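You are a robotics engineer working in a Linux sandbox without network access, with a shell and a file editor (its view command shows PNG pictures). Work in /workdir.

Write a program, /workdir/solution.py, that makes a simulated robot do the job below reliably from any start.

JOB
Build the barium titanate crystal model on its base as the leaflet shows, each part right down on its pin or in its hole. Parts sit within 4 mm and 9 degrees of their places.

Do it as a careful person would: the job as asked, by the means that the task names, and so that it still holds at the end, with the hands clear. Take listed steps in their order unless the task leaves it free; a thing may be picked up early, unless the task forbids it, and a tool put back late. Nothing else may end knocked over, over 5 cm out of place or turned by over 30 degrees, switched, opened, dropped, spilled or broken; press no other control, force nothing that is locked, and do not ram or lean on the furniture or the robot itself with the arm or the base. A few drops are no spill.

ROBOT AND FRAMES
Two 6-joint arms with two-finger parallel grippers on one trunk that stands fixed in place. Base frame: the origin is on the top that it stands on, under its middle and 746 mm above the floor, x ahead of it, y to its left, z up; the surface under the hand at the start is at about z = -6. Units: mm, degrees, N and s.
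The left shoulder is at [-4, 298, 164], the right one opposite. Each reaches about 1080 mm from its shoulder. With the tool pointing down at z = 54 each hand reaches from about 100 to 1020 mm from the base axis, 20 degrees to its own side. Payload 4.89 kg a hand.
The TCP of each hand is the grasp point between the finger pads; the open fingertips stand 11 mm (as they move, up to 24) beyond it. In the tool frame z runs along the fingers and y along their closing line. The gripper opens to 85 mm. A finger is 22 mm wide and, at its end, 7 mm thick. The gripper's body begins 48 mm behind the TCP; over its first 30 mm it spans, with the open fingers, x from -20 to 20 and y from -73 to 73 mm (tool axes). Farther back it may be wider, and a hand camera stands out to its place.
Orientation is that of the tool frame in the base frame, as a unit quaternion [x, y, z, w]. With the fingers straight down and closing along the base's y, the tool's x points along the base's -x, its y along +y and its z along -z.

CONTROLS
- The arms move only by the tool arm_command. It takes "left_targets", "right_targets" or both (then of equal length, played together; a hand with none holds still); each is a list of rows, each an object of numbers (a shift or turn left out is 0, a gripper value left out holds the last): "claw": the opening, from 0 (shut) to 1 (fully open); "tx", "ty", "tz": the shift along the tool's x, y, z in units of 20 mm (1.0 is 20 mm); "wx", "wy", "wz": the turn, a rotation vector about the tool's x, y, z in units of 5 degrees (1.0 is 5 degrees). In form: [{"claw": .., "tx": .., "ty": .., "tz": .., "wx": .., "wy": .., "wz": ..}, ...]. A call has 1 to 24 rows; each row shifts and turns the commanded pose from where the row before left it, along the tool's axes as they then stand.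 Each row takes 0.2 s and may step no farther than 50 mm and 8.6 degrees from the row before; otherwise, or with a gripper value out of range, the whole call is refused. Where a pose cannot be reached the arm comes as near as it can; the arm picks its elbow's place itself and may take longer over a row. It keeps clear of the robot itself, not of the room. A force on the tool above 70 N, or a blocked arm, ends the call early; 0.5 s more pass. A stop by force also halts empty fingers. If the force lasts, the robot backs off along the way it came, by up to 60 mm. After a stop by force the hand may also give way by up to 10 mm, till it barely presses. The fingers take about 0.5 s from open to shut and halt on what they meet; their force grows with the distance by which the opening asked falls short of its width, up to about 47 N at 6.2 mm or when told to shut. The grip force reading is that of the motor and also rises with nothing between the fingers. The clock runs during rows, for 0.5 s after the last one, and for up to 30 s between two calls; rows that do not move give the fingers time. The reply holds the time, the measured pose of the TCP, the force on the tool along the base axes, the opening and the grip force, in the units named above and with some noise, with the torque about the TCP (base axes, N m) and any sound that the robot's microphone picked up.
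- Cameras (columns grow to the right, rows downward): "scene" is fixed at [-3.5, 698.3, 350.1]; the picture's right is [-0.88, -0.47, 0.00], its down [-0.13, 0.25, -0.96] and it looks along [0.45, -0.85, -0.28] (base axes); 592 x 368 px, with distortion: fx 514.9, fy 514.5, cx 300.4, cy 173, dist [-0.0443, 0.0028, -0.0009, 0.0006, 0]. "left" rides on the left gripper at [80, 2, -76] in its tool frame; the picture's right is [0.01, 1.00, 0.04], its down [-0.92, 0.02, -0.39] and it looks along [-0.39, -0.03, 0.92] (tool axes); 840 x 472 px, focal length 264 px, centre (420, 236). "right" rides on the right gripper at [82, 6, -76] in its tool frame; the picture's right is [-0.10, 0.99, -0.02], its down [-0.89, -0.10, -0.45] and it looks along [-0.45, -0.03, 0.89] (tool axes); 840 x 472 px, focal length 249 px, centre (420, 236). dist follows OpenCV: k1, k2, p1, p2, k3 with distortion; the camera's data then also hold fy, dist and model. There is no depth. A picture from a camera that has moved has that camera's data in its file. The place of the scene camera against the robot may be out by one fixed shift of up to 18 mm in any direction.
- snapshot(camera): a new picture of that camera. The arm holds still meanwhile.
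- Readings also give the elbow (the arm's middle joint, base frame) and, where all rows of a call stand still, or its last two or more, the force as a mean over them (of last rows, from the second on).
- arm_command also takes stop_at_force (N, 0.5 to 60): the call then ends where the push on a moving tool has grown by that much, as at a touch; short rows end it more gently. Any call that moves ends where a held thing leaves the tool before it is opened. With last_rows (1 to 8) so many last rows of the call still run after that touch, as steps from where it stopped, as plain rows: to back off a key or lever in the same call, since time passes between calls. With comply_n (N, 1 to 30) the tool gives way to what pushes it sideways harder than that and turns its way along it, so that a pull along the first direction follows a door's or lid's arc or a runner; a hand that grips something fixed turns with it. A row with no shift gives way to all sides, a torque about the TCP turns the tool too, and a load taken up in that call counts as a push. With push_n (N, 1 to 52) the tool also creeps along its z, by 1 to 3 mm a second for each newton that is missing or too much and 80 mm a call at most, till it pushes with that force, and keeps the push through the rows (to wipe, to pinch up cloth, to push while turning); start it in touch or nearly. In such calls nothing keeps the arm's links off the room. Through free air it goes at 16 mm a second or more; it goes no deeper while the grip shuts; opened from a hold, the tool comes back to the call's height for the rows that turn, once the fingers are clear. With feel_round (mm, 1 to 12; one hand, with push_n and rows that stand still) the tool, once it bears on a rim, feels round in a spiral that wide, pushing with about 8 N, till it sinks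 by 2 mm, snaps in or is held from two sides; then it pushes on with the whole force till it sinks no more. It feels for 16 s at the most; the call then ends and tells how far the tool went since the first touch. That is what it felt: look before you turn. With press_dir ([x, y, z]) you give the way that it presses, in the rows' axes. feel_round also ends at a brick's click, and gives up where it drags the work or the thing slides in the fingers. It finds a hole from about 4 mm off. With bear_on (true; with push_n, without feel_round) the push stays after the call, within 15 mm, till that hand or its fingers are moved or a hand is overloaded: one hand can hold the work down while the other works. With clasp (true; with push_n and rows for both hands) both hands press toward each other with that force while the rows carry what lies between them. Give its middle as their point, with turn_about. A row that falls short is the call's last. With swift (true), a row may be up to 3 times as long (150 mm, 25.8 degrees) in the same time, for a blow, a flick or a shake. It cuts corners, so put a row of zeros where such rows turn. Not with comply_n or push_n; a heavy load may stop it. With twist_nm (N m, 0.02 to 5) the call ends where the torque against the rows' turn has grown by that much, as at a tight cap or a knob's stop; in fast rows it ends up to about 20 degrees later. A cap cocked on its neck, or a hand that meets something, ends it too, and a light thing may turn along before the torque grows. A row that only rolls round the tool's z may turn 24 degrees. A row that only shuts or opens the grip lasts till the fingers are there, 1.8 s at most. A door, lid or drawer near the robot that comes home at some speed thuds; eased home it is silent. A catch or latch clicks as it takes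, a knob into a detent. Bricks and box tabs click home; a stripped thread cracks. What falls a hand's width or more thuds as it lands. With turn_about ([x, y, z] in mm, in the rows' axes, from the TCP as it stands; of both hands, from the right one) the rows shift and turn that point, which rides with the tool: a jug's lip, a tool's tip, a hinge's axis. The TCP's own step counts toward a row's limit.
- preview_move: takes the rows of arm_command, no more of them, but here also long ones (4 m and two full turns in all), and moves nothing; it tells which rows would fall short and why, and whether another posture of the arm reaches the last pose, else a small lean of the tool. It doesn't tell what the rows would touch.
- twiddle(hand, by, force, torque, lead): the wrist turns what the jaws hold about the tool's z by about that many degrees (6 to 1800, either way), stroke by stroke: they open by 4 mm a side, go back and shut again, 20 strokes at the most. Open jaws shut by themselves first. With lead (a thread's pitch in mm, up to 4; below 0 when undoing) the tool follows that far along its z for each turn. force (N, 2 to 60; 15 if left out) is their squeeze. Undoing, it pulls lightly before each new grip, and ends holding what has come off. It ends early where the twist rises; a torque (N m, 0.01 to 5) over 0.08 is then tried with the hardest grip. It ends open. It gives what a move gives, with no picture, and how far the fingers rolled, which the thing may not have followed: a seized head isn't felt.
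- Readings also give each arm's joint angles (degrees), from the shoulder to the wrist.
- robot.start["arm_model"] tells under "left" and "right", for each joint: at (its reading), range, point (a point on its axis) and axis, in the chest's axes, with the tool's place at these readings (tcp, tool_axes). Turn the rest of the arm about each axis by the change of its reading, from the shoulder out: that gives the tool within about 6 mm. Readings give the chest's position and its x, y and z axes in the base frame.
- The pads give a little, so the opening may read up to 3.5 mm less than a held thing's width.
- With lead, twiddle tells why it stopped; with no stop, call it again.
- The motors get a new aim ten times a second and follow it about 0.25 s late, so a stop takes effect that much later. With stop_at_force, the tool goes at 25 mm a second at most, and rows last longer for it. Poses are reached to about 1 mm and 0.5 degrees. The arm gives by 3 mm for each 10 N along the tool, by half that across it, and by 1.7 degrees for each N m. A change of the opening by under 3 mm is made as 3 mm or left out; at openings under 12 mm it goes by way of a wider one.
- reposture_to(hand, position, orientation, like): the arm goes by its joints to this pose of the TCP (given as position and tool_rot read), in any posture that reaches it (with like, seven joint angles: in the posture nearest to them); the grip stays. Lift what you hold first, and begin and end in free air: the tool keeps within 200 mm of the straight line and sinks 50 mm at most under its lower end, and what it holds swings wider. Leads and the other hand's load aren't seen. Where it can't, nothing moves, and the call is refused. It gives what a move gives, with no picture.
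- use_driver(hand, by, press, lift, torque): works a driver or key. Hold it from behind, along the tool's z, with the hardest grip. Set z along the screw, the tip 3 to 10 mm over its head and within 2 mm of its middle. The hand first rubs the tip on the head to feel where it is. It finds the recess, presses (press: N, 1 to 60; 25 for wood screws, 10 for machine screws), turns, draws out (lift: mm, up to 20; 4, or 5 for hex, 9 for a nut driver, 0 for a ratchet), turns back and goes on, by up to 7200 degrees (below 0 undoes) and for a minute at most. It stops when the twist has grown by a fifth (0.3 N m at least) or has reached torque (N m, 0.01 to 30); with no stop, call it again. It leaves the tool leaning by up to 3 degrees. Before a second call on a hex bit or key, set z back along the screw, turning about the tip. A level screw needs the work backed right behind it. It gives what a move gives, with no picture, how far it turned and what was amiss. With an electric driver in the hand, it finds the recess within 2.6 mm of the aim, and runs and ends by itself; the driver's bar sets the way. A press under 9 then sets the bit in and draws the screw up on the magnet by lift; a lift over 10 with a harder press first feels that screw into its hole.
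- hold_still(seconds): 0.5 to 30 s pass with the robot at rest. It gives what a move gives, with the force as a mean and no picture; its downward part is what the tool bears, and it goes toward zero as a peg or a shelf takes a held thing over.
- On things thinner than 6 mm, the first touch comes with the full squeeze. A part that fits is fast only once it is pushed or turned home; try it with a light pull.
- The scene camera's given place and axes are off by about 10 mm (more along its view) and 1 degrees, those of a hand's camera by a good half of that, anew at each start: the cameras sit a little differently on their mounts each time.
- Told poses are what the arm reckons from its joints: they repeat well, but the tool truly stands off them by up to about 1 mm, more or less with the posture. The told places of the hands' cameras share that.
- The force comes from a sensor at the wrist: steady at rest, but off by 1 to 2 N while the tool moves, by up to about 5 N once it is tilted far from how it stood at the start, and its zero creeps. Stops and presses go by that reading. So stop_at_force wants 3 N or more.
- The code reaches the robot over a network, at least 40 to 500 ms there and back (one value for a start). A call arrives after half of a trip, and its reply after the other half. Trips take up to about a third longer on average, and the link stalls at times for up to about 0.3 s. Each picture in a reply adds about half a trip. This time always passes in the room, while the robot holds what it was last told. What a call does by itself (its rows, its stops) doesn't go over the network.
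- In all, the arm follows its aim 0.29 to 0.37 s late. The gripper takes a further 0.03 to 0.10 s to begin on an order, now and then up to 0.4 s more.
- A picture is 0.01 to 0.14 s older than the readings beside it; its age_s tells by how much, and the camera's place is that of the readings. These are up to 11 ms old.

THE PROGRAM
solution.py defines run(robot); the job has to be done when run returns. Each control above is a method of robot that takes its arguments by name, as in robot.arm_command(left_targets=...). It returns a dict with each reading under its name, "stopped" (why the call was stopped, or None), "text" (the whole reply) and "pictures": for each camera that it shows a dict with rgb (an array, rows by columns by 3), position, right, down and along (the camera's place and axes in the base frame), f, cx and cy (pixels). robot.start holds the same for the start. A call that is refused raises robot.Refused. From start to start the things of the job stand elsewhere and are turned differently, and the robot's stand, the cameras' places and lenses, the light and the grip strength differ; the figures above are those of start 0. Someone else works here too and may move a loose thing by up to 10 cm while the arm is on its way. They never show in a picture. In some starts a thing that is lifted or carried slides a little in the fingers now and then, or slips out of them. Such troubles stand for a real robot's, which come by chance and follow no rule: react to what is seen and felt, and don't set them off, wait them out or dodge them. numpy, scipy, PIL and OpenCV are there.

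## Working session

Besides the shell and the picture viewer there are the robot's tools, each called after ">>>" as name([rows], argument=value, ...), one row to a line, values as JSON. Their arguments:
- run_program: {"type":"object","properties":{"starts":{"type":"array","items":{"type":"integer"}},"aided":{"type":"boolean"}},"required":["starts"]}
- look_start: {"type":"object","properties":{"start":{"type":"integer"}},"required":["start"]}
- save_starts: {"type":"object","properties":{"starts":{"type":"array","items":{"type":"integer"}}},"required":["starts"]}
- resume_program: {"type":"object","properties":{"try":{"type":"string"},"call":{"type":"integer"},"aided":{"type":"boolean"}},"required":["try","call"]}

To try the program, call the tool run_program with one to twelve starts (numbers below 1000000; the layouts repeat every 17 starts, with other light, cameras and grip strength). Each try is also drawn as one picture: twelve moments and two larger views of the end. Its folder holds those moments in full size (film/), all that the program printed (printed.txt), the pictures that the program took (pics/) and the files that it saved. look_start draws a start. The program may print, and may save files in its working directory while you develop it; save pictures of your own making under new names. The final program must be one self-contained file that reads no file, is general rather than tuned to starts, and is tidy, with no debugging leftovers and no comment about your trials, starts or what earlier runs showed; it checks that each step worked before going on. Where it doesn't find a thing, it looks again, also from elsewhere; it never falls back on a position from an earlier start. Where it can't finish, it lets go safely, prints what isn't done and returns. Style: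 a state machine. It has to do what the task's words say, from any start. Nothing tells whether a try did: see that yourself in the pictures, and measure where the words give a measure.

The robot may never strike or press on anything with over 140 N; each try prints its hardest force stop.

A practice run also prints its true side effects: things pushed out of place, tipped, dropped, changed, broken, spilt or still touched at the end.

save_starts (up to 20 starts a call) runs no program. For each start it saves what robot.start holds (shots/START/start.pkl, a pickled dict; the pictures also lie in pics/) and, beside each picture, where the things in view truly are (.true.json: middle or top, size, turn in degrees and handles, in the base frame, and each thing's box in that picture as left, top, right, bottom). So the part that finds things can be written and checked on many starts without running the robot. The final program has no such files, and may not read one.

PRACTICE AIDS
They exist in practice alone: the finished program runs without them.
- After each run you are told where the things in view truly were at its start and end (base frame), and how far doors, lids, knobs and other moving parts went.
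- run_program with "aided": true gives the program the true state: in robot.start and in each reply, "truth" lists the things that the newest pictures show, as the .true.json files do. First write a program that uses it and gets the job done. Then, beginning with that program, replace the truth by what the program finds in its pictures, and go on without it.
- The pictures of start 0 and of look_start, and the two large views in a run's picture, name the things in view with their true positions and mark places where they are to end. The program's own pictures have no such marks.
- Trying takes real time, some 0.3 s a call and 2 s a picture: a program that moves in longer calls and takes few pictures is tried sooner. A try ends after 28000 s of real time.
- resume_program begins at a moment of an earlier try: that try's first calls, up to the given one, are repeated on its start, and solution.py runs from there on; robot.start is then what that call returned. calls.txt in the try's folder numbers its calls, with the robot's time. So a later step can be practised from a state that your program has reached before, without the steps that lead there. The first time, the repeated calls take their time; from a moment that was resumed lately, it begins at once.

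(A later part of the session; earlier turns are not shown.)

```bash
cd /workdir && cat dev/src/90_job.py; cat dev/devtail.py; cat dev/build.py
```

```text
# ---------------------------------------------------------------- the job

class State(Enum):
    PREPARE = auto()
    SURVEY = auto()
    APPROACH = auto()
    GRASP = auto()
    CARRY = auto()
    ALIGN = auto()
    INSERT = auto()
    RELEASE = auto()
    RECOVER = auto()
    INSPECT = auto()
    FINISH = auto()
    DONE = auto()


class Builder:
    """The state machine. Each state is a method that does its step, checks it and names the next state."""
    PATIENCE, TOUCH, PUSH, STANDOFF = 4, 5.0, 9.0, 20.0

    def __init__(self, robot):
        self.robot, self.scene = robot, Scene()
        self.rig = Rig(robot, self.scene)
        self.to_survey, self.setbacks = [], 0
        self.seat = self.hand = self.part = self.pose = None

    def run(self):
        state = State.PREPARE
        while state is not State.DONE:
            note("==", state.name, len(self.scene.placed), checkpoint(self, state))
            try:
                state = getattr(self, state.name.lower())()
            except (Setback, self.robot.Refused) as trouble:
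                note("!!", trouble)
                print(f"{state.name.lower()}: {trouble}")
                self.setbacks += 1
                if state is State.FINISH:
                    return
                state = State.RECOVER if self.setbacks <= self.PATIENCE else State.FINISH

    def prepare(self):
        """Find the base, the trays and the surroundings, and calibrate both cameras on the base."""
        rig, scene = self.rig, self.scene
        for hand in rig.hands:
            rig.drive(hand, hand.leg(hand.aim, hand.aim.moved((350 - hand.aim.origin[2]) * UP).opened(MAX_WIDTH)))
        for ahead, aside in ((340, -40), (460, -40), (340, 80), (400, -140)):
            for hand in rig.hands:
                post = Gripper([ahead, aside + 240 * hand.sign, 345], tool_axes(0, 8), MAX_WIDTH)
                rig.drive(hand, hand.leg(hand.aim, post))
            overviews = [rig.picture(hand) for hand in rig.hands]
            base, score = find_base(overviews, np.array([ahead, aside, 15.0]), 330, np.arange(0.9, 1.07, 0.04))
            if score > 0.6:
                break
        else:
            raise Setback("the base is not to be seen")
        for overview in overviews:
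            overview.mount.gains = plate_gains(base, [overview])
            overview.balance()
        for hand, overview in zip(rig.hands, overviews):
            self.lay_out(base, overviews)
            base = self.calibrate(hand, base, overview)
        self.lay_out(base, overviews)
        self.to_survey = [tray.origin for tray in scene.trays]
        return State.SURVEY

    def lay_out(self, base, overviews):
        scene = self.scene
        scene.base, scene.room = base, find_room(overviews, base)
        beside = base.at(UP * (TRAY_HEIGHT - BASE_HEIGHT))
        scene.trays = [find_tray([view], beside + 290 * heading(side), 310, base.scale, [base]).thing
                       for side, view in zip((90, -90), overviews)]
        scene.unseen = [Box(tray.origin, tray.axes, [*(Tray.HALF + 5), 122]) for tray in scene.trays]
        note("layout", base.origin, base.scale, [tray.origin for tray in scene.trays])

    def calibrate(self, hand, base, overview):
        views = [overview]
        for yaw, pitch, out in ((-70, -15, 30), (-25, 25, 40), (20, -25, 10), (70, 10, 50),
                                (40, 20, 20), (0, -20, -20), (-45, 0, 0), (0, 10, -10)):
            place = base.origin + out * heading(hand.sign * yaw) + 150 * UP
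            if self.rig.try_move(hand, Gripper(place, tool_axes(hand.sign * yaw, pitch), MAX_WIDTH)):
                views.append(self.rig.picture(hand))
            if len(views) > 4:
                found = calibrate(calibrate(base, views).thing, views)
                note("calibrated", found.support, found.count, found.thing.origin, found.thing.scale, hand.mount.error)
                if found.support > 0.85 and found.count > 4:
                    hand.mount.gains = plate_gains(found.thing, views)
                    overview.balance()
                    return found.thing
        raise Setback(f"the {hand.side} camera can't be calibrated")

    def survey(self):
        """Look at a place from all sides and note the tray and the loose parts there."""
        scene, centre = self.scene, self.to_survey[-1]
        views = self.rig.look_around(centre, 35.0 * (self.setbacks % 3))
        if len(views) < 2:
            raise Setback("there is no place to look from")
        kept = [part for part in scene.loose if abs(part.centre - centre)[:2].max() > 165]
        scene.loose = kept + find_parts(views, centre, 175, scene.base, [scene.base, *scene.placed.values(), *kept])
        for index, tray in enumerate(scene.trays):
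            if norm(tray.origin - centre) < 180:
                found = find_tray(views, tray.origin, 280, tray.scale, scene.things(tray))
                note("tray", found.thing.origin, found.support, found.count)
                if found.support > 0.5:
                    scene.trays[index] = furnish(found.thing, views, scene.loose)
        scene.unseen = [box for box in scene.unseen if norm(box.origin - centre) > 50]
        note([(type(t).__name__, bearing(t.axes[:, 0])) for t in scene.trays], *(f"\n   {p.kind.name} {p.origin} {p.tilt:.1f}" for p in scene.loose[len(kept):]))
        self.to_survey.pop()
        return State.SURVEY if self.to_survey else State.APPROACH

    def approach(self):
        """Choose a part for the next seat, go over it and make sure that it is still there."""
        rig, scene = self.rig, self.scene
        self.seat = next((seat for seat in SEATS if seat not in scene.placed), None)
        if self.seat is None:
            return State.INSPECT
        parts = [part for part in scene.loose if part.kind is self.seat.kind and part.tilt < 12]
        for hand, part, pose in islice(grasps(rig, parts), 40):
            high = max(HOVER, scene.base.table + 175 - pose.origin[2])
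            if rig.try_move(hand, pose.moved(high * UP), then=[pose]):
                break
        else:
            self.to_survey = [tray.origin for tray in scene.trays]
            raise Setback(f"no {self.seat.kind.name} is within reach")
        for height in [high, HOVER] if high > HOVER + 30 else [high]:
            if height != high:
                rig.drive(hand, hand.leg(hand.aim, pose.moved(height * UP)))
            view = rig.picture(hand)
            found = seek(part, [view], scene.things(part), [2, 2, 0.3, 0.3, 0.3, 1], part.centre)
            note("sighted", part.kind.name, found.thing.centre - part.centre, found.support, found.count, tool_yaw(pose.axes), pose.axis, pose.width)
            if found.support < 0.4:
                self.to_survey = [np.r_[part.centre[:2], scene.trays[0].origin[2]]]
                raise Setback(f"the {part.kind.name} is no longer where it was")
            pose = pose.moved(found.thing.level(part.kind.grip_height) - part.level(part.kind.grip_height))
            scene.loose[scene.loose.index(part)] = part = found.thing
        self.hand, self.part, self.pose = hand, part, pose
        return State.GRASP

    def grasp(self):
        """Come down round the part, shut the fingers and draw it straight up."""
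        hand, part, pose = self.hand, self.part, self.pose
        near = pose.moved(12 * UP)
        over = pose.moved((hand.aim.origin[2] - pose.origin[2] - 3) * UP)
        if not hand.follow([over, *hand.leg(over, near, 20), *hand.leg(near, pose, 4)], stop_at_force=self.TOUCH):
            hand.rise(HOVER)
            self.to_survey = [np.r_[part.centre[:2], self.scene.trays[0].origin[2]]]
            raise Setback(f"the fingers met something beside the {part.kind.name}")
        hand.open_to(0)
        hand.take(part)
        self.scene.loose.remove(part)
        self.check_hold()
        hand.rise(28)
        self.check_hold()
        return State.CARRY

    def holding(self):
        hand = self.hand
        return bool(hand and hand.hold) and hand.gripper.width > 0.3 * hand.load().kind.grip_width

    def check_hold(self):
        if not self.holding():
            raise Setback(f"the {self.seat.kind.name} is not in the fingers")

    def carry(self):
        """Bring the part over its seat."""
        goal = self.scene.seated(self.seat)
        for pose in seatings(self.rig, self.hand, goal):
            if self.rig.try_move(self.hand, pose.moved((self.seat.entry + self.STANDOFF) * UP), then=[pose]):
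                self.check_hold()
                return State.ALIGN
        raise Setback(f"there is no free way to the seat of the {goal.kind.name}")

    def stereo(self, part, shunned=()):
        """Views of a part near the model from both hands, made to agree on where the base is."""
        scene = self.scene
        views = [self.rig.watch(self.hand, part, shunned), self.rig.picture(self.hand)]
        theirs, own = (fit_base(scene.base, view, [*scene.things(scene.base), part]) for view in views)
        note("base", own.thing.origin - scene.base.origin, own.support, own.count, theirs.thing.origin - scene.base.origin, theirs.support, theirs.count)
        if min(own.support, theirs.support) < 0.55:
            raise Setback("the base can't be made out")
        views[0].offset = own.thing.origin - theirs.thing.origin
        scene.move_base(own.thing)
        return views

    def see_load(self):
        """Measure how the part sits in the fingers. Gives the views."""
        hand, part = self.hand, self.hand.load()
        views = self.stereo(part)
        for doubt in ([1.5, 0.5, 1.5, 1, 2, 1], [5, 1, 8, 3, 12, 3]):
            found = seek(part, views, self.scene.things(), doubt, hand.gripper.at(10 * UP), hand.gripper.axes)
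            note("load", (found.thing.origin - part.origin) @ hand.gripper.axes, rotvec_of(swing(part.axis, found.thing.axis)) @ hand.gripper.axes, found.support, found.count)
            if found.support > 0.47:
                hand.take(found.thing)
                return views
        raise Setback(f"the {part.kind.name} can't be made out in the fingers")

    def true_seat(self, views):
        """The part as it is to enter its seat, by where the holes or tips that take it really are."""
        scene, goal = self.scene, self.scene.seated(self.seat)
        mouths = goal.feet() + self.seat.entry * goal.scale * UP
        shifts = np.zeros_like(mouths)
        for index, mouth in enumerate(mouths):
            for bearer in scene.placed.values():
                if norm(bearer.level(bearer.kind.length) - mouth) < 6:
                    found = seek(bearer, views, [*scene.things(bearer), self.hand.load()], [0.5, 0.5, 0.5, 1, 1, 0])
                    note("bearer", found.thing.level(bearer.kind.length) - mouth, found.thing.tilt, found.support, found.count)
                    if found.support > 0.5:
                        top = found.thing.centre if bearer.kind.drilled else found.thing.level(bearer.kind.length)
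                        shifts[index, :2] = (top - mouth)[:2]
        arms = goal.feet() - goal.origin
        spin = np.degrees(np.cross(arms, shifts).sum(0) / max((arms ** 2).sum(), 1))
        return goal.moved(shifts.mean(0), turn(spin))

    def align(self):
        """Set the part upright and right over its pin or hole."""
        hand = self.hand
        self.pose = seating_pose(hand, self.true_seat(self.see_load()))
        over = self.pose.moved((self.seat.entry + self.STANDOFF) * UP)
        if norm(over.origin - hand.aim.origin) > 6 or hand.load().tilt > 5:
            self.rig.drive(hand, hand.leg(hand.aim, over, 10))
            self.pose = seating_pose(hand, self.true_seat(self.see_load()))
        return State.INSERT

    def offset(self, part):
        """How far a part is from its seat: sideways and upward in mm, and its tilt in degrees."""
        away = part.centre - self.scene.seated(self.seat).centre
        note("offset", away, part.tilt)
        return norm(away[:2]), away[2], part.tilt

    def insert(self):
        """Lower the part gently until it bears, and see that it is right down."""
        hand = self.hand
        over, near, under = (self.pose.moved(height * UP) for height in (self.seat.entry + 12, self.seat.entry + 3, -1.5))
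        hand.follow([*hand.leg(hand.aim, over, 10), near, *hand.leg(near, under, 2.2)], stop_at_force=self.PUSH)
        note("depth0", hand.gripper.origin - self.pose.origin)
        if 3 < hand.gripper.origin[2] - self.pose.origin[2] < self.seat.entry + 4:
            hand.follow([hand.aim] * 2, push_n=self.PUSH, feel_round=3, press_dir=(-UP @ hand.aim.axes).tolist())
            hand.track(1.0)
        self.check_hold()
        note("depth", hand.gripper.origin - self.pose.origin)
        if hand.gripper.origin[2] - self.pose.origin[2] < 3:
            self.see_load()
            aside, high, tilt = self.offset(hand.load())
            if aside < 3 and abs(high) < 2.5 and tilt < (2 if self.seat.kind is FRAME else 7):
                return State.RELEASE
        raise Setback(f"the {self.seat.kind.name} did not go right down")

    def release(self):
        """Let go, draw the hand up and see that the part has stayed."""
        hand, scene = self.hand, self.scene
        hand.track(1.0)
        hand.hold = None
        hand.open_to(hand.gripper.width + LET_GO)
        scene.placed[self.seat] = scene.seated(self.seat)
        hand.rise(HOVER, 20)
        views = self.stereo(scene.placed[self.seat])
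        part = scene.placed[self.seat]
        found = seek(part, views, scene.things(part), [1, 1, 2, 1.5, 1.5, 0.5], part.centre)
        note("stayed", found.support, found.count)
        aside, high, tilt = self.offset(found.thing)
        self.setbacks = 0
        return State.APPROACH

    def recover(self):
        """Get clear after a setback, and pick the job up again."""
        hand = self.hand
        if self.scene.base is None:
            return State.PREPARE
        if self.holding():
            hand.rise(25)
            return State.CARRY
        if hand and hand.hold:
            self.to_survey = [np.r_[hand.gripper.origin[:2], self.scene.trays[0].origin[2]]]
            hand.hold = None
            hand.open_to(hand.gripper.width + LET_GO)
            hand.rise(HOVER)
        return State.SURVEY if self.to_survey else State.APPROACH

    def inspect(self):
        """Look the finished model over."""
        scene = self.scene
        views = self.rig.look_around(scene.base.at(40 * UP))
        for self.seat, part in scene.placed.items():
            found = seek(part, views, scene.things(part), [1, 1, 2, 1.5, 1.5, 0.5], part.centre)
            note("final", part.kind.name, found.support, found.count, self.offset(found.thing))
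        return State.FINISH

    def finish(self):
        """Draw both hands clear and report."""
        for hand in self.rig.hands:
            self.rig.try_move(hand, Gripper([340, 300 * hand.sign - 40, 330], tool_axes(0), hand.aim.width))
        missing = [seat.kind.name for seat in SEATS if seat not in self.scene.placed]
        print("Not fitted: " + ", ".join(missing) if missing else "The model is built.")
        return State.DONE


def run(robot):
    Builder(robot).run()


# ---- development only
import io, pickle, time, traceback, types
np.set_printoptions(precision=2, suppress=True, linewidth=200)
_DEV = dict(out=None, calls=[], states=[], t0=time.process_time())
def note(*a):
    a = ['%.2f' % x if isinstance(x, (float, np.floating)) else x for x in a]
    print('[%d]' % len(_DEV['calls']), *a, file=_DEV['out'], flush=True)
def extras(rep):
    if 'felt' in rep.get('text','') or 'touch' in rep.get('text','') or 'sound' in rep.get('text','').lower(): return repr(rep['text'])
    return {a: b for a, b in rep.items() if not a.startswith(('left', 'right', 'chest', 'text', 'pictures', 'truth', 'stopped')) and a != 't' and b is not None} or ''
def _names():
    return {id(v): k for k, v in globals().items() if isinstance(v, (type, types.FunctionType, Kind)) and getattr(v, '__module__', None) == Kind.__module__}
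def dumps(obj, robot=None):
    names = _names(); f = io.BytesIO(); p = pickle.Pickler(f, 2)
    p.persistent_id = lambda o: 'robot' if o is robot and o is not None else names.get(id(o)); p.dump(obj); return f.getvalue()
def loads(data, robot=None):
    u = pickle.Unpickler(io.BytesIO(data)); u.persistent_load = lambda n: robot if n == 'robot' else globals()[n]; return u.load()
Gripper.__reduce_ex__ = lambda s, proto: (Gripper, (s.origin, s.axes, s.width))
def checkpoint(builder, state):
    _DEV['states'].append((len(_DEV['calls']), state.name, dumps(builder, builder.robot)))
    return '#%d cpu %.0f' % (len(_DEV['states']) - 1, time.process_time() - _DEV['t0'])
class Recorder:
    def __init__(s, robot): s._r = robot; s.start = robot.start; s.Refused = robot.Refused
    def __getattr__(s, name):
        def call(**k):
            rep = getattr(s._r, name)(**k)
            keep = dict(rep); keep['pictures'] = {c: {a: b for a, b in p.items() if a != 'rgb'} for c, p in (rep.get('pictures') or {}).items()}
            _DEV['calls'].append((name, k, keep)); return rep
        return call
_run = run
def run(robot):
    _DEV['out'] = open('out.txt', 'w'); t0 = time.time()
    try: _run(Recorder(robot))
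    except Exception: note(traceback.format_exc()); print('CRASH', traceback.format_exc()[-300:])
    note('real', time.time() - t0)
    pickle.dump((_DEV['calls'], _DEV['states']), open('rec.pkl', 'wb'))
import glob,sys,re
s=''.join(open(f).read() for f in sorted(glob.glob('/workdir/dev/src/*.py')))
if 'final' in sys.argv: s=''.join(l for l in s.splitlines(True) if not l.strip().startswith('note('))
else:
    s+=open('/workdir/dev/devtail.py').read()
    for f in sys.argv[1:]: s+=open(f).read()
open('/workdir/solution.py','w').write(s); compile(s,'solution.py','exec'); print(s.count('\n'),'lines')
```

```bash
cd /workdir && cat dev/util.py dev/ed.py dev/fake.py dev/t12.py dev/v1.py dev/mont.py; ls runs | tr '\n' ' '
```

```text
import pickle,sys,json,glob,os
for f in sorted(glob.glob('/workdir/dev/src/*.py')): exec(compile(open(f).read(),f,'exec'))
exec(open('/workdir/dev/devtail.py').read())
def loadpic(path,mount):
    p=json.load(open(path.replace('.png','.json'))); p['rgb']=cv2.imread(path)[...,::-1].copy(); return View(p,mount)
def mounts0():
    o=pickle.load(open('/workdir/tmp/cal0.pkl','rb')); M={}
    for s in o: M[s]=Mount(); M[s].set(o[s][1][:len(M[s].error)])
    return M
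def side_rect(v,p,z0,z1,w=22,sc=8,k=1.0):
    d=np.array(p,float)-v.eye; d[2]=0; t=np.cross(unit(d),UP)
    us=np.arange(-w,w,1/sc); zs=np.arange(z1,z0,-1/sc)
    P=np.array(p)+k*(us[None,:,None]*t+zs[:,None,None]*UP)
    im=cv2.remap(v.rgb,v.project(P).astype(np.float32),None,cv2.INTER_CUBIC).clip(0,255).astype(np.uint8)
    for z in range(int(np.ceil(z0)),int(z1)+1):
        y=int(round((z1-z)*sc)); cv2.line(im,(0,y),(14 if z%5==0 else 5,y),(255,255,0),1)
        if z%5==0: cv2.putText(im,str(z),(16,y+4),0,.4,(255,255,0),1); im[min(y,len(im)-1),::8]=(255,255,0)
    for u in range(-w,w+1):
        x=int(round((u+w)*sc)); cv2.line(im,(x,0),(x,14 if u%5==0 else 5),(255,255,0),1)
        if u%5==0: im[::8,min(x,im.shape[1]-1)]=(255,255,0) if u else (255,0,255)
    return im
def top_rect(v,c,w,sc=4,grid=10):
    us=np.arange(-w,w,1/sc); P=np.array(c,float)-us[:,None,None]*np.array([1,0,0])-us[None,:,None]*np.array([0,1,0])
    im=cv2.remap(v.rgb,v.project(P).astype(np.float32),None,cv2.INTER_CUBIC).clip(0,255).astype(np.uint8)
    for u in range(-(w//grid)*grid,w,grid):
        x=int(round((u+w)*sc)); im[::6,x]=(255,255,0); im[x,::6]=(255,255,0)
        if u%(2*grid)==0: cv2.putText(im,str(int(c[1]-u)),(x-12,10),0,.35,(255,0,255),1); cv2.putText(im,str(int(c[0]-u)),(0,x+3),0,.35,(255,0,255),1)
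    return im
def save(ims,path='tmp/a.png',nc=99):
    rows=[ims[i:i+nc] for i in range(0,len(ims),nc)]; R=[]
    for r in rows:
        h=max(i.shape[0] for i in r); R.append(np.hstack([np.pad(i,((0,h-i.shape[0]),(0,2),(0,0))) for i in r]))
    w=max(r.shape[1] for r in R)
    cv2.imwrite(path,np.vstack([np.pad(r,((0,2),(0,w-r.shape[1]),(0,0))) for r in R])[...,::-1].astype(np.uint8))
S6=(1,3,4,5,6,8,9,10,11,13,15,16)
def data6(s):
    L=pickle.load(open(f'/workdir/runs/006_start{s}/log.pkl','rb')); C=pickle.load(open('/workdir/tmp/cal6.pkl','rb'))[s]
    M={}
    for side in C: M[side]=Mount(); M[side].set(C[side][0]); M[side].gains=C[side][1]
    def V(tag,side=None): return [View(l['pic'],M[l['side']],[Gripper(*h) for h in l['hands'].values()]) for l in L if l['tag']==tag and side in (None,l['side'])]
    T={}
    for l in L:
        for t in l['truth']: T[(t['name'],tuple(t['centre']))]=t
    return V,Base(*C['right'][2:]),list(T.values())
def draw(v,things,solids=(),sc=1,crop=None,col=(255,255,0)):
    im=cv2.resize(v.rgb,None,fx=sc,fy=sc,interpolation=cv2.INTER_CUBIC).clip(0,255).astype(np.uint8)
    for t in things:
        for o in t.outlines(v.eye):
            px=v.project(o.points[v.sees(o.points,[t,*solids])])
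            for u,w in np.round((px+.5)*sc-.5).astype(int): im[w,u]=col
    if crop is not None:
        c=(v.project(np.array(crop[0],float))*sc).astype(int); w,h=crop[1:]
        im=np.pad(im,((h,h),(w,w),(0,0))); c=np.clip(c,0,[im.shape[1]-2*w,im.shape[0]-2*h]); im=im[c[1]:c[1]+2*h,c[0]:c[0]+2*w]
    return im

class Replay:
    class Refused(Exception): pass
    def __init__(s,folder):
        s.folder=folder; s.calls,s.states=pickle.load(open(folder+'/rec.pkl','rb')); s.i=0
        fs=sorted((f for f in glob.glob(folder+'/pics/*.png') if not os.path.basename(f).startswith('000_')),key=lambda f:int(os.path.basename(f).split('_')[0]))
        idx=[i for i,c in enumerate(s.calls) if c[0]=='snapshot']; s.files=dict(zip(idx,fs[-len(idx):]))
    def reply(s,i):
        rep=dict(s.calls[i][2])
        if i in s.files: rep['pictures']={c:dict(p,rgb=cv2.imread(s.files[i])[...,::-1]) for c,p in rep['pictures'].items()}
        return rep
    def state(s,n):
        s.i=s.states[n][0]; return loads(s.states[n][2],s)
    def views(s,n):
        """the views taken during state n"""
        b=s.state(min(n+1,len(s.states)-1)); out=[]
        for i in range(s.states[n][0],s.states[n+1][0] if n+1<len(s.states) else len(s.calls)):
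            if i in s.files:
                j=max(j for j in range(i) if s.calls[j][0]=='arm_command')
                for h in b.rig.hands: h.read(s.calls[j][2])
                (c,p),=s.reply(i)['pictures'].items(); h=b.rig.hands[c=='right']
                out.append(View(p,h.mount,[h.gripper for h in b.rig.hands])); out[-1].side=c
        return out
    def __getattr__(s,name):
        if name.startswith('_'): raise AttributeError(name)
        def call(**k):
            assert s.calls[s.i][0]==name,('diverged',s.i,name); s.i+=1; return s.reply(s.i-1)
        return call
def stereo_of(R,n):
    """registered last two views of state n, and the builder after it"""
    vs=R.views(n)[-2:]; b=R.state(n+1); p=b.hand.load() if b.hand.hold else b.scene.placed[b.seat]
    vs.sort(key=lambda v:v.side==b.hand.side)
    th=fit_base(b.scene.base,vs[0],[*b.scene.things(b.scene.base),p]); vs[0].offset=b.scene.base.origin-th.thing.origin
    return vs,b,p
def sub(p,*pairs):
    s=open('/workdir/dev/src/'+p).read()
    for a,b in pairs:
        assert s.count(a)==1,(p,a,s.count(a)); s=s.replace(a,b)
    open('/workdir/dev/src/'+p,'w').write(s)
def between(p,a,b,new):
    s=open('/workdir/dev/src/'+p).read(); i=s.index(a); j=s.index(b,i) if b else len(s)
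    open('/workdir/dev/src/'+p,'w').write(s[:i]+new+s[j:])
exec(open('dev/util.py').read())
import time
class Fake:
    class Refused(Exception): pass
    def __init__(s):
        s.h={'left':[np.array([340,200,345.]),tool_axes(0),85],'right':[np.array([340,-280,345.]),tool_axes(0),85]}; s.t=0; s.start=s.rep(); s.n=0
    def rep(s):
        r={'t':round(s.t,1),'stopped':None}
        for k,(p,R,w) in s.h.items(): r.update({k+'_position':p,k+'_tool_rot':Rotation.from_matrix(R).as_quat(),k+'_grip_width':w,k+'_wrist_force':[0,0,0]})
        return r
    def arm_command(s,**k):
        for side,h in s.h.items():
            for r in k.get(side+'_targets',[]):
                t=20*np.array([r[a] for a in('tx','ty','tz')]); w=5*np.array([r[a] for a in('wx','wy','wz')]); assert norm(t)<50 and norm(w)<8.6
                h[0]=h[0]+h[1]@t; h[1]=h[1]@turn(w); s.t+=.2
                if 'claw' in r: h[2]=r['claw']*85 or s.b.part.kind.grip_width*s.b.part.scale
        s.t+=.8; s.n+=1; return s.rep()
ALL=loads(open('tmp/scenes.pkl','rb').read())
seek=lambda t,*a:Fit(t,1.,999); fit_base=seek; Rig.picture=lambda s,h:types.SimpleNamespace(); checkpoint=lambda *a:''
for s in (map(int,sys.argv[1:]) if sys.argv[1:] else S6):
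    _DEV['out']=open(f'tmp/fake{s}.txt','w'); t0=time.time()
    r=Fake(); b=r.b=Builder(r); b.scene.__dict__.update(ALL[s].__dict__); sc=b.scene
    def prep():
        sc.unseen=[Box(t.origin,t.axes,[*(Tray.HALF+5),122]) for t in sc.trays]
        for t in sc.trays: print('views',len(b.rig.look_around(t.origin)),end=' ')
        sc.unseen=[]; return State.APPROACH
    b.prepare=prep; b.survey=lambda:State.FINISH
    b.run(); print(s,'sim %.0f calls %d cpu %.0f'%(r.t,r.n,time.time()-t0))
exec(open('dev/util.py').read())
import time
TR=pickle.load(open('tmp/tray7.pkl','rb')); ALL={}
for s in (map(int,sys.argv[1:]) if sys.argv[1:] else S6):
    V,b,T=data6(s); k=b.scale; sc=Scene(); sc.base=b; LOG=[]; note=lambda *a:LOG.append(a); sc.room=find_room(V('home'),b); print(s,[np.round(x,2) if not isinstance(x,str) else x for a in LOG for x in a])
    for side in ('left','right'):
        LOG=[]
        t0=time.time(); vs=V('tray',side)+V('home',side); o,a,ball=TR[s,side]
        parts=find_parts(vs,o,175,b,sc.things()); sc.loose+=parts
        f=find_tray(vs,o,280,k,sc.things()); tr=furnish(f.thing,vs,parts); sc.trays.append(tr)
        print('  ',side,type(tr).__name__,ball==(type(tr) is BallTray) and tr.axes[:,0]@a[:,0]>.99,'%.2f'%f.support,''.join(p.kind.name[0] for p in parts),'tilt %.0f'%max(p.tilt for p in parts),'%.0fs'%(time.time()-t0),' '.join('%s%.2f'%(a[0][0],a[-2]) for a in LOG if a[-2]>.3))
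    ALL[s]=sc
open('tmp/scenes.pkl','wb').write(dumps(ALL))
exec(open('dev/util.py').read())
# overlay of the load: v1.py folder scale w h states...
R=Replay(sys.argv[1]); sc=float(sys.argv[2]); w,h=int(sys.argv[3]),int(sys.argv[4]); ims=[]
for n in map(int,sys.argv[5:]):
    vs=R.views(n)[-2:]; b=R.state(n+1); p=b.hand.load() if b.hand.hold else b.scene.placed[b.seat]
    for v in vs: ims.append(draw(v,[p,b.scene.base],b.scene.things()+[p],sc=sc*norm(v.eye-p.centre)/120,crop=(p.centre,w,h)))
save(ims,nc=max(1,850//w))
import sys, cv2, numpy as np
# usage: mont.py out ncols scale rot files...
out,nc,sc,rot=sys.argv[1],int(sys.argv[2]),float(sys.argv[3]),int(sys.argv[4])
ims=[]
for f in sys.argv[5:]:
    crop=None
    if ':' in f: f,c=f.split(':'); crop=[int(x) for x in c.split(',')]
    im=cv2.imread(f)
    if crop: im=im[crop[1]:crop[3],crop[0]:crop[2]]
    if rot: im=im[::-1,::-1]
    im=cv2.resize(im,None,fx=sc,fy=sc,interpolation=cv2.INTER_CUBIC if sc>1 else cv2.INTER_AREA)
    cv2.putText(im,f.split('/')[-1],(5,18),0,0.6,(0,255,255),1)
    ims.append(im)
h=max(i.shape[0] for i in ims); w=max(i.shape[1] for i in ims)
ims=[np.pad(i,((0,h-i.shape[0]),(0,w-i.shape[1]),(0,0))) for i in ims]
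while len(ims)%nc: ims.append(np.zeros_like(ims[0]))
cv2.imwrite(out,np.vstack([np.hstack(ims[i:i+nc]) for i in range(0,len(ims),nc)]))
002_start0 003_start0 005_start0 006_start1 006_start10 006_start11 006_start13 006_start15 006_start16 006_start3 006_start4 006_start5 006_start6 006_start8 006_start9 007_start0 007_start3 007_start5 008_start0 008_start12 008_start14 008_start2 008_start3 008_start7 
```

View /workdir/runs/008_start3/film.png

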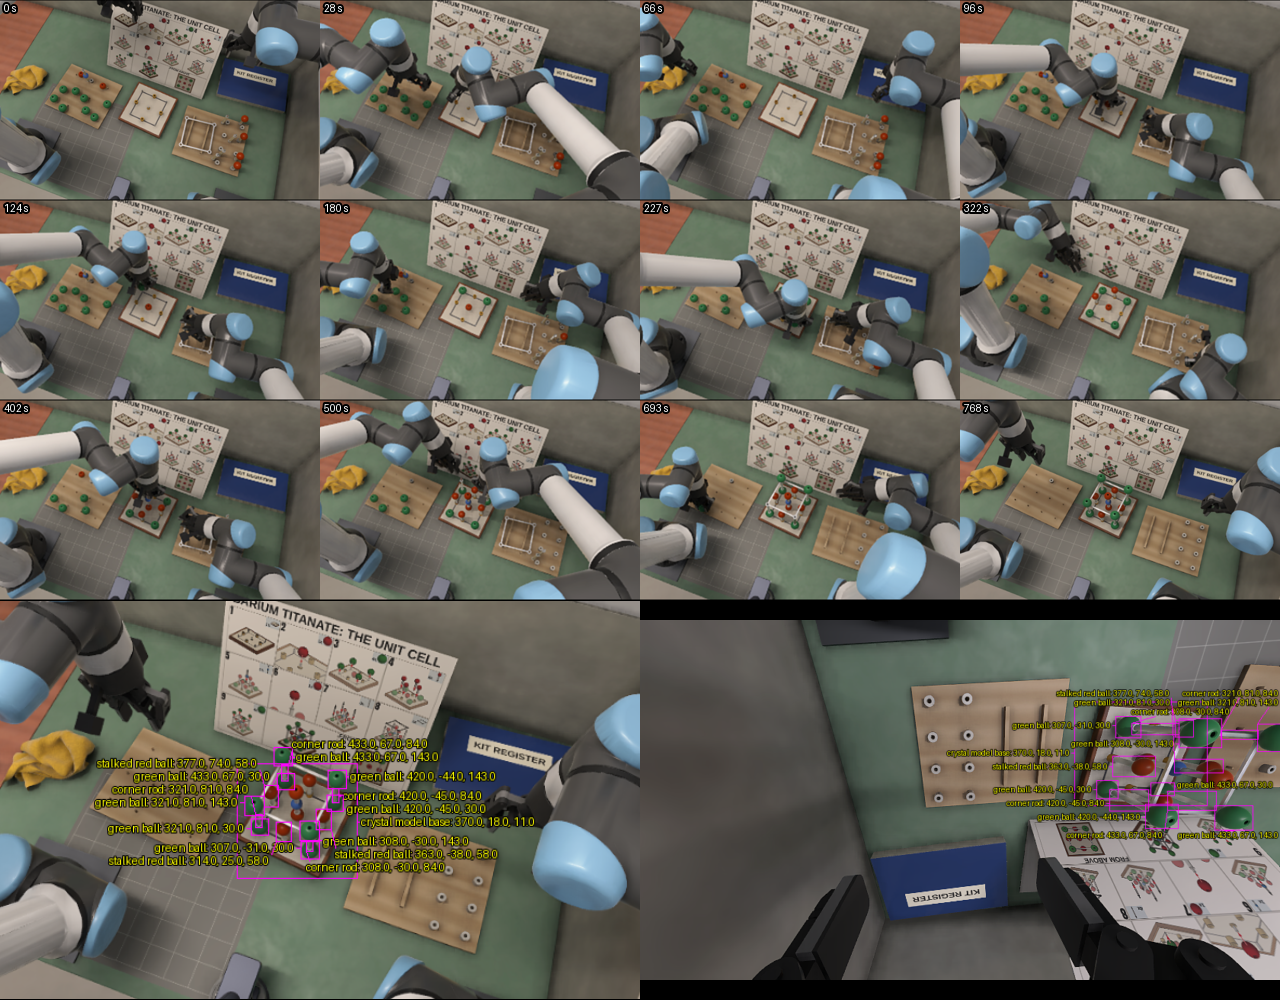

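```bash
cd /workdir && cat > dev/stats.py <<'E'
import re,sys,glob,collections,numpy as np
D=collections.defaultdict(list)
for f in sorted(sum((glob.glob(f'runs/{p}*/out.txt') for p in sys.argv[1:]),[])):
    kind=None
    for l in open(f):
        m=re.match(r'\[\d+\] (sighted|final) ([a-z ]+?) (\[.*?\] )?([\d.]+) (\d+)',l)
        if m: kind=m[2]; D[m[1],kind].append((float(m[4]),int(m[5])))
        m=re.match(r'\[\d+\] (load|stayed|bearer) .*?([\d.]+) (\d+)$',l)
        if m: D[m[1],kind].append((float(m[2]),int(m[3])))
for k in sorted(D):
    a=np.array(D[k]); print(k,len(a),'sup',np.percentile(a[:,0],[0,10,50,100]).round(2),'n',np.percentile(a[:,1],[0,50]))
E
python dev/stats.py 008; grep -h "offset" runs/008_start3/out.txt | tail -20 | cut -c1-80 | paste - - 
```

```text
('bearer', 'blue centre ball') 1 sup [0.6 0.6 0.6 0.6] n [109. 109.]
('bearer', 'corner rod') 4 sup [0.81 0.82 0.88 0.93] n [ 99.  108.5]
('bearer', 'drilled red ball') 1 sup [0.78 0.78 0.78 0.78] n [261. 261.]
('bearer', 'green ball') 4 sup [0.57 0.59 0.68 0.79] n [133. 159.]
('bearer', 'square frame') 4 sup [0.64 0.66 0.74 0.82] n [125.  155.5]
('final', 'blue centre ball') 1 sup [0.82 0.82 0.82 0.82] n [409. 409.]
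('final', 'corner rod') 4 sup [0.67 0.68 0.72 0.79] n [215. 233.]
('final', 'drilled red ball') 2 sup [0.74 0.75 0.8  0.87] n [ 90. 173.]
('final', 'green ball') 8 sup [0.83 0.83 0.88 0.93] n [129.  144.5]
('final', 'square frame') 1 sup [0.73 0.73 0.73 0.73] n [636. 636.]
('final', 'stalked red ball') 4 sup [0.64 0.66 0.71 0.77] n [293. 313.]
('load', 'blue centre ball') 2 sup [0.6  0.61 0.66 0.73] n [230.  232.5]
('load', 'corner rod') 8 sup [0.65 0.65 0.71 0.75] n [164. 183.]
('load', 'drilled red ball') 10 sup [0.63 0.75 0.8  0.89] n [70.  76.5]
('load', 'green ball') 40 sup [0.57 0.64 0.76 0.91] n [66. 82.]
('load', 'square frame') 2 sup [0.73 0.74 0.76 0.78] n [333. 340.]
('load', 'stalked red ball') 34 sup [0.18 0.22 0.63 0.77] n [115. 152.]
('sighted', 'blue centre ball') 1 sup [0.8 0.8 0.8 0.8] n [121. 121.]
('sighted', 'corner rod') 4 sup [0.72 0.72 0.74 0.79] n [ 90. 109.]
('sighted', 'drilled red ball') 10 sup [0.48 0.52 0.62 0.97] n [64. 64.]
('sighted', 'green ball') 44 sup [0.11 0.59 0.77 0.95] n [64. 64.]
('sighted', 'square frame') 2 sup [0.79 0.8  0.84 0.9 ] n [209. 216.]
('sighted', 'stalked red ball') 18 sup [0.51 0.59 0.68 0.91] n [76. 81.]
('stayed', 'blue centre ball') 1 sup [0.8 0.8 0.8 0.8] n [262. 262.]
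('stayed', 'corner rod') 4 sup [0.72 0.73 0.78 0.82] n [212.  218.5]
('stayed', 'drilled red ball') 5 sup [0.71 0.71 0.73 0.9 ] n [ 98. 112.]
('stayed', 'green ball') 20 sup [0.59 0.62 0.71 0.88] n [ 83. 112.]
('stayed', 'square frame') 1 sup [0.83 0.83 0.83 0.83] n [409. 409.]
('stayed', 'stalked red ball') 12 sup [0.64 0.67 0.72 0.8 ] n [154. 175.]
[412] offset [-0.26  0.29 -1.02] 0.00	[412] offset [-0.72  0.45 -0.68] 0.00
[412] offset [-0.22  0.5   0.32] 0.00	[412] offset [-0.62  0.32 -0.27] 0.00
[412] offset [-0.25  0.47 -0.19] 0.00	[412] offset [ 0.02  0.37 -0.62] 1.10
[412] offset [-0.64  0.38  0.09] 0.06	[412] offset [-0.16  0.36  0.12] 0.82
[412] offset [-0.35  0.18  0.15] 0.39	[412] offset [ 0.07  0.46 -0.25] 0.08
[412] offset [ 0.42  0.35 -0.47] 0.34	[412] offset [-0.72  0.66  0.25] 0.20
[412] offset [-0.07  0.77  0.48] 0.01	[412] offset [-0.44  0.05  0.25] 0.10
[412] offset [-0.02  0.95  0.44] 0.30	[412] offset [ 0.19  0.62 -0.59] 0.17
[412] offset [-0.96  0.48 -0.54] 0.53	[412] offset [ 0.18  1.   -0.38] 0.28
[412] offset [-0.79  0.02 -0.61] 0.38	[412] offset [ 0.2   1.25 -0.28] 0.21
```

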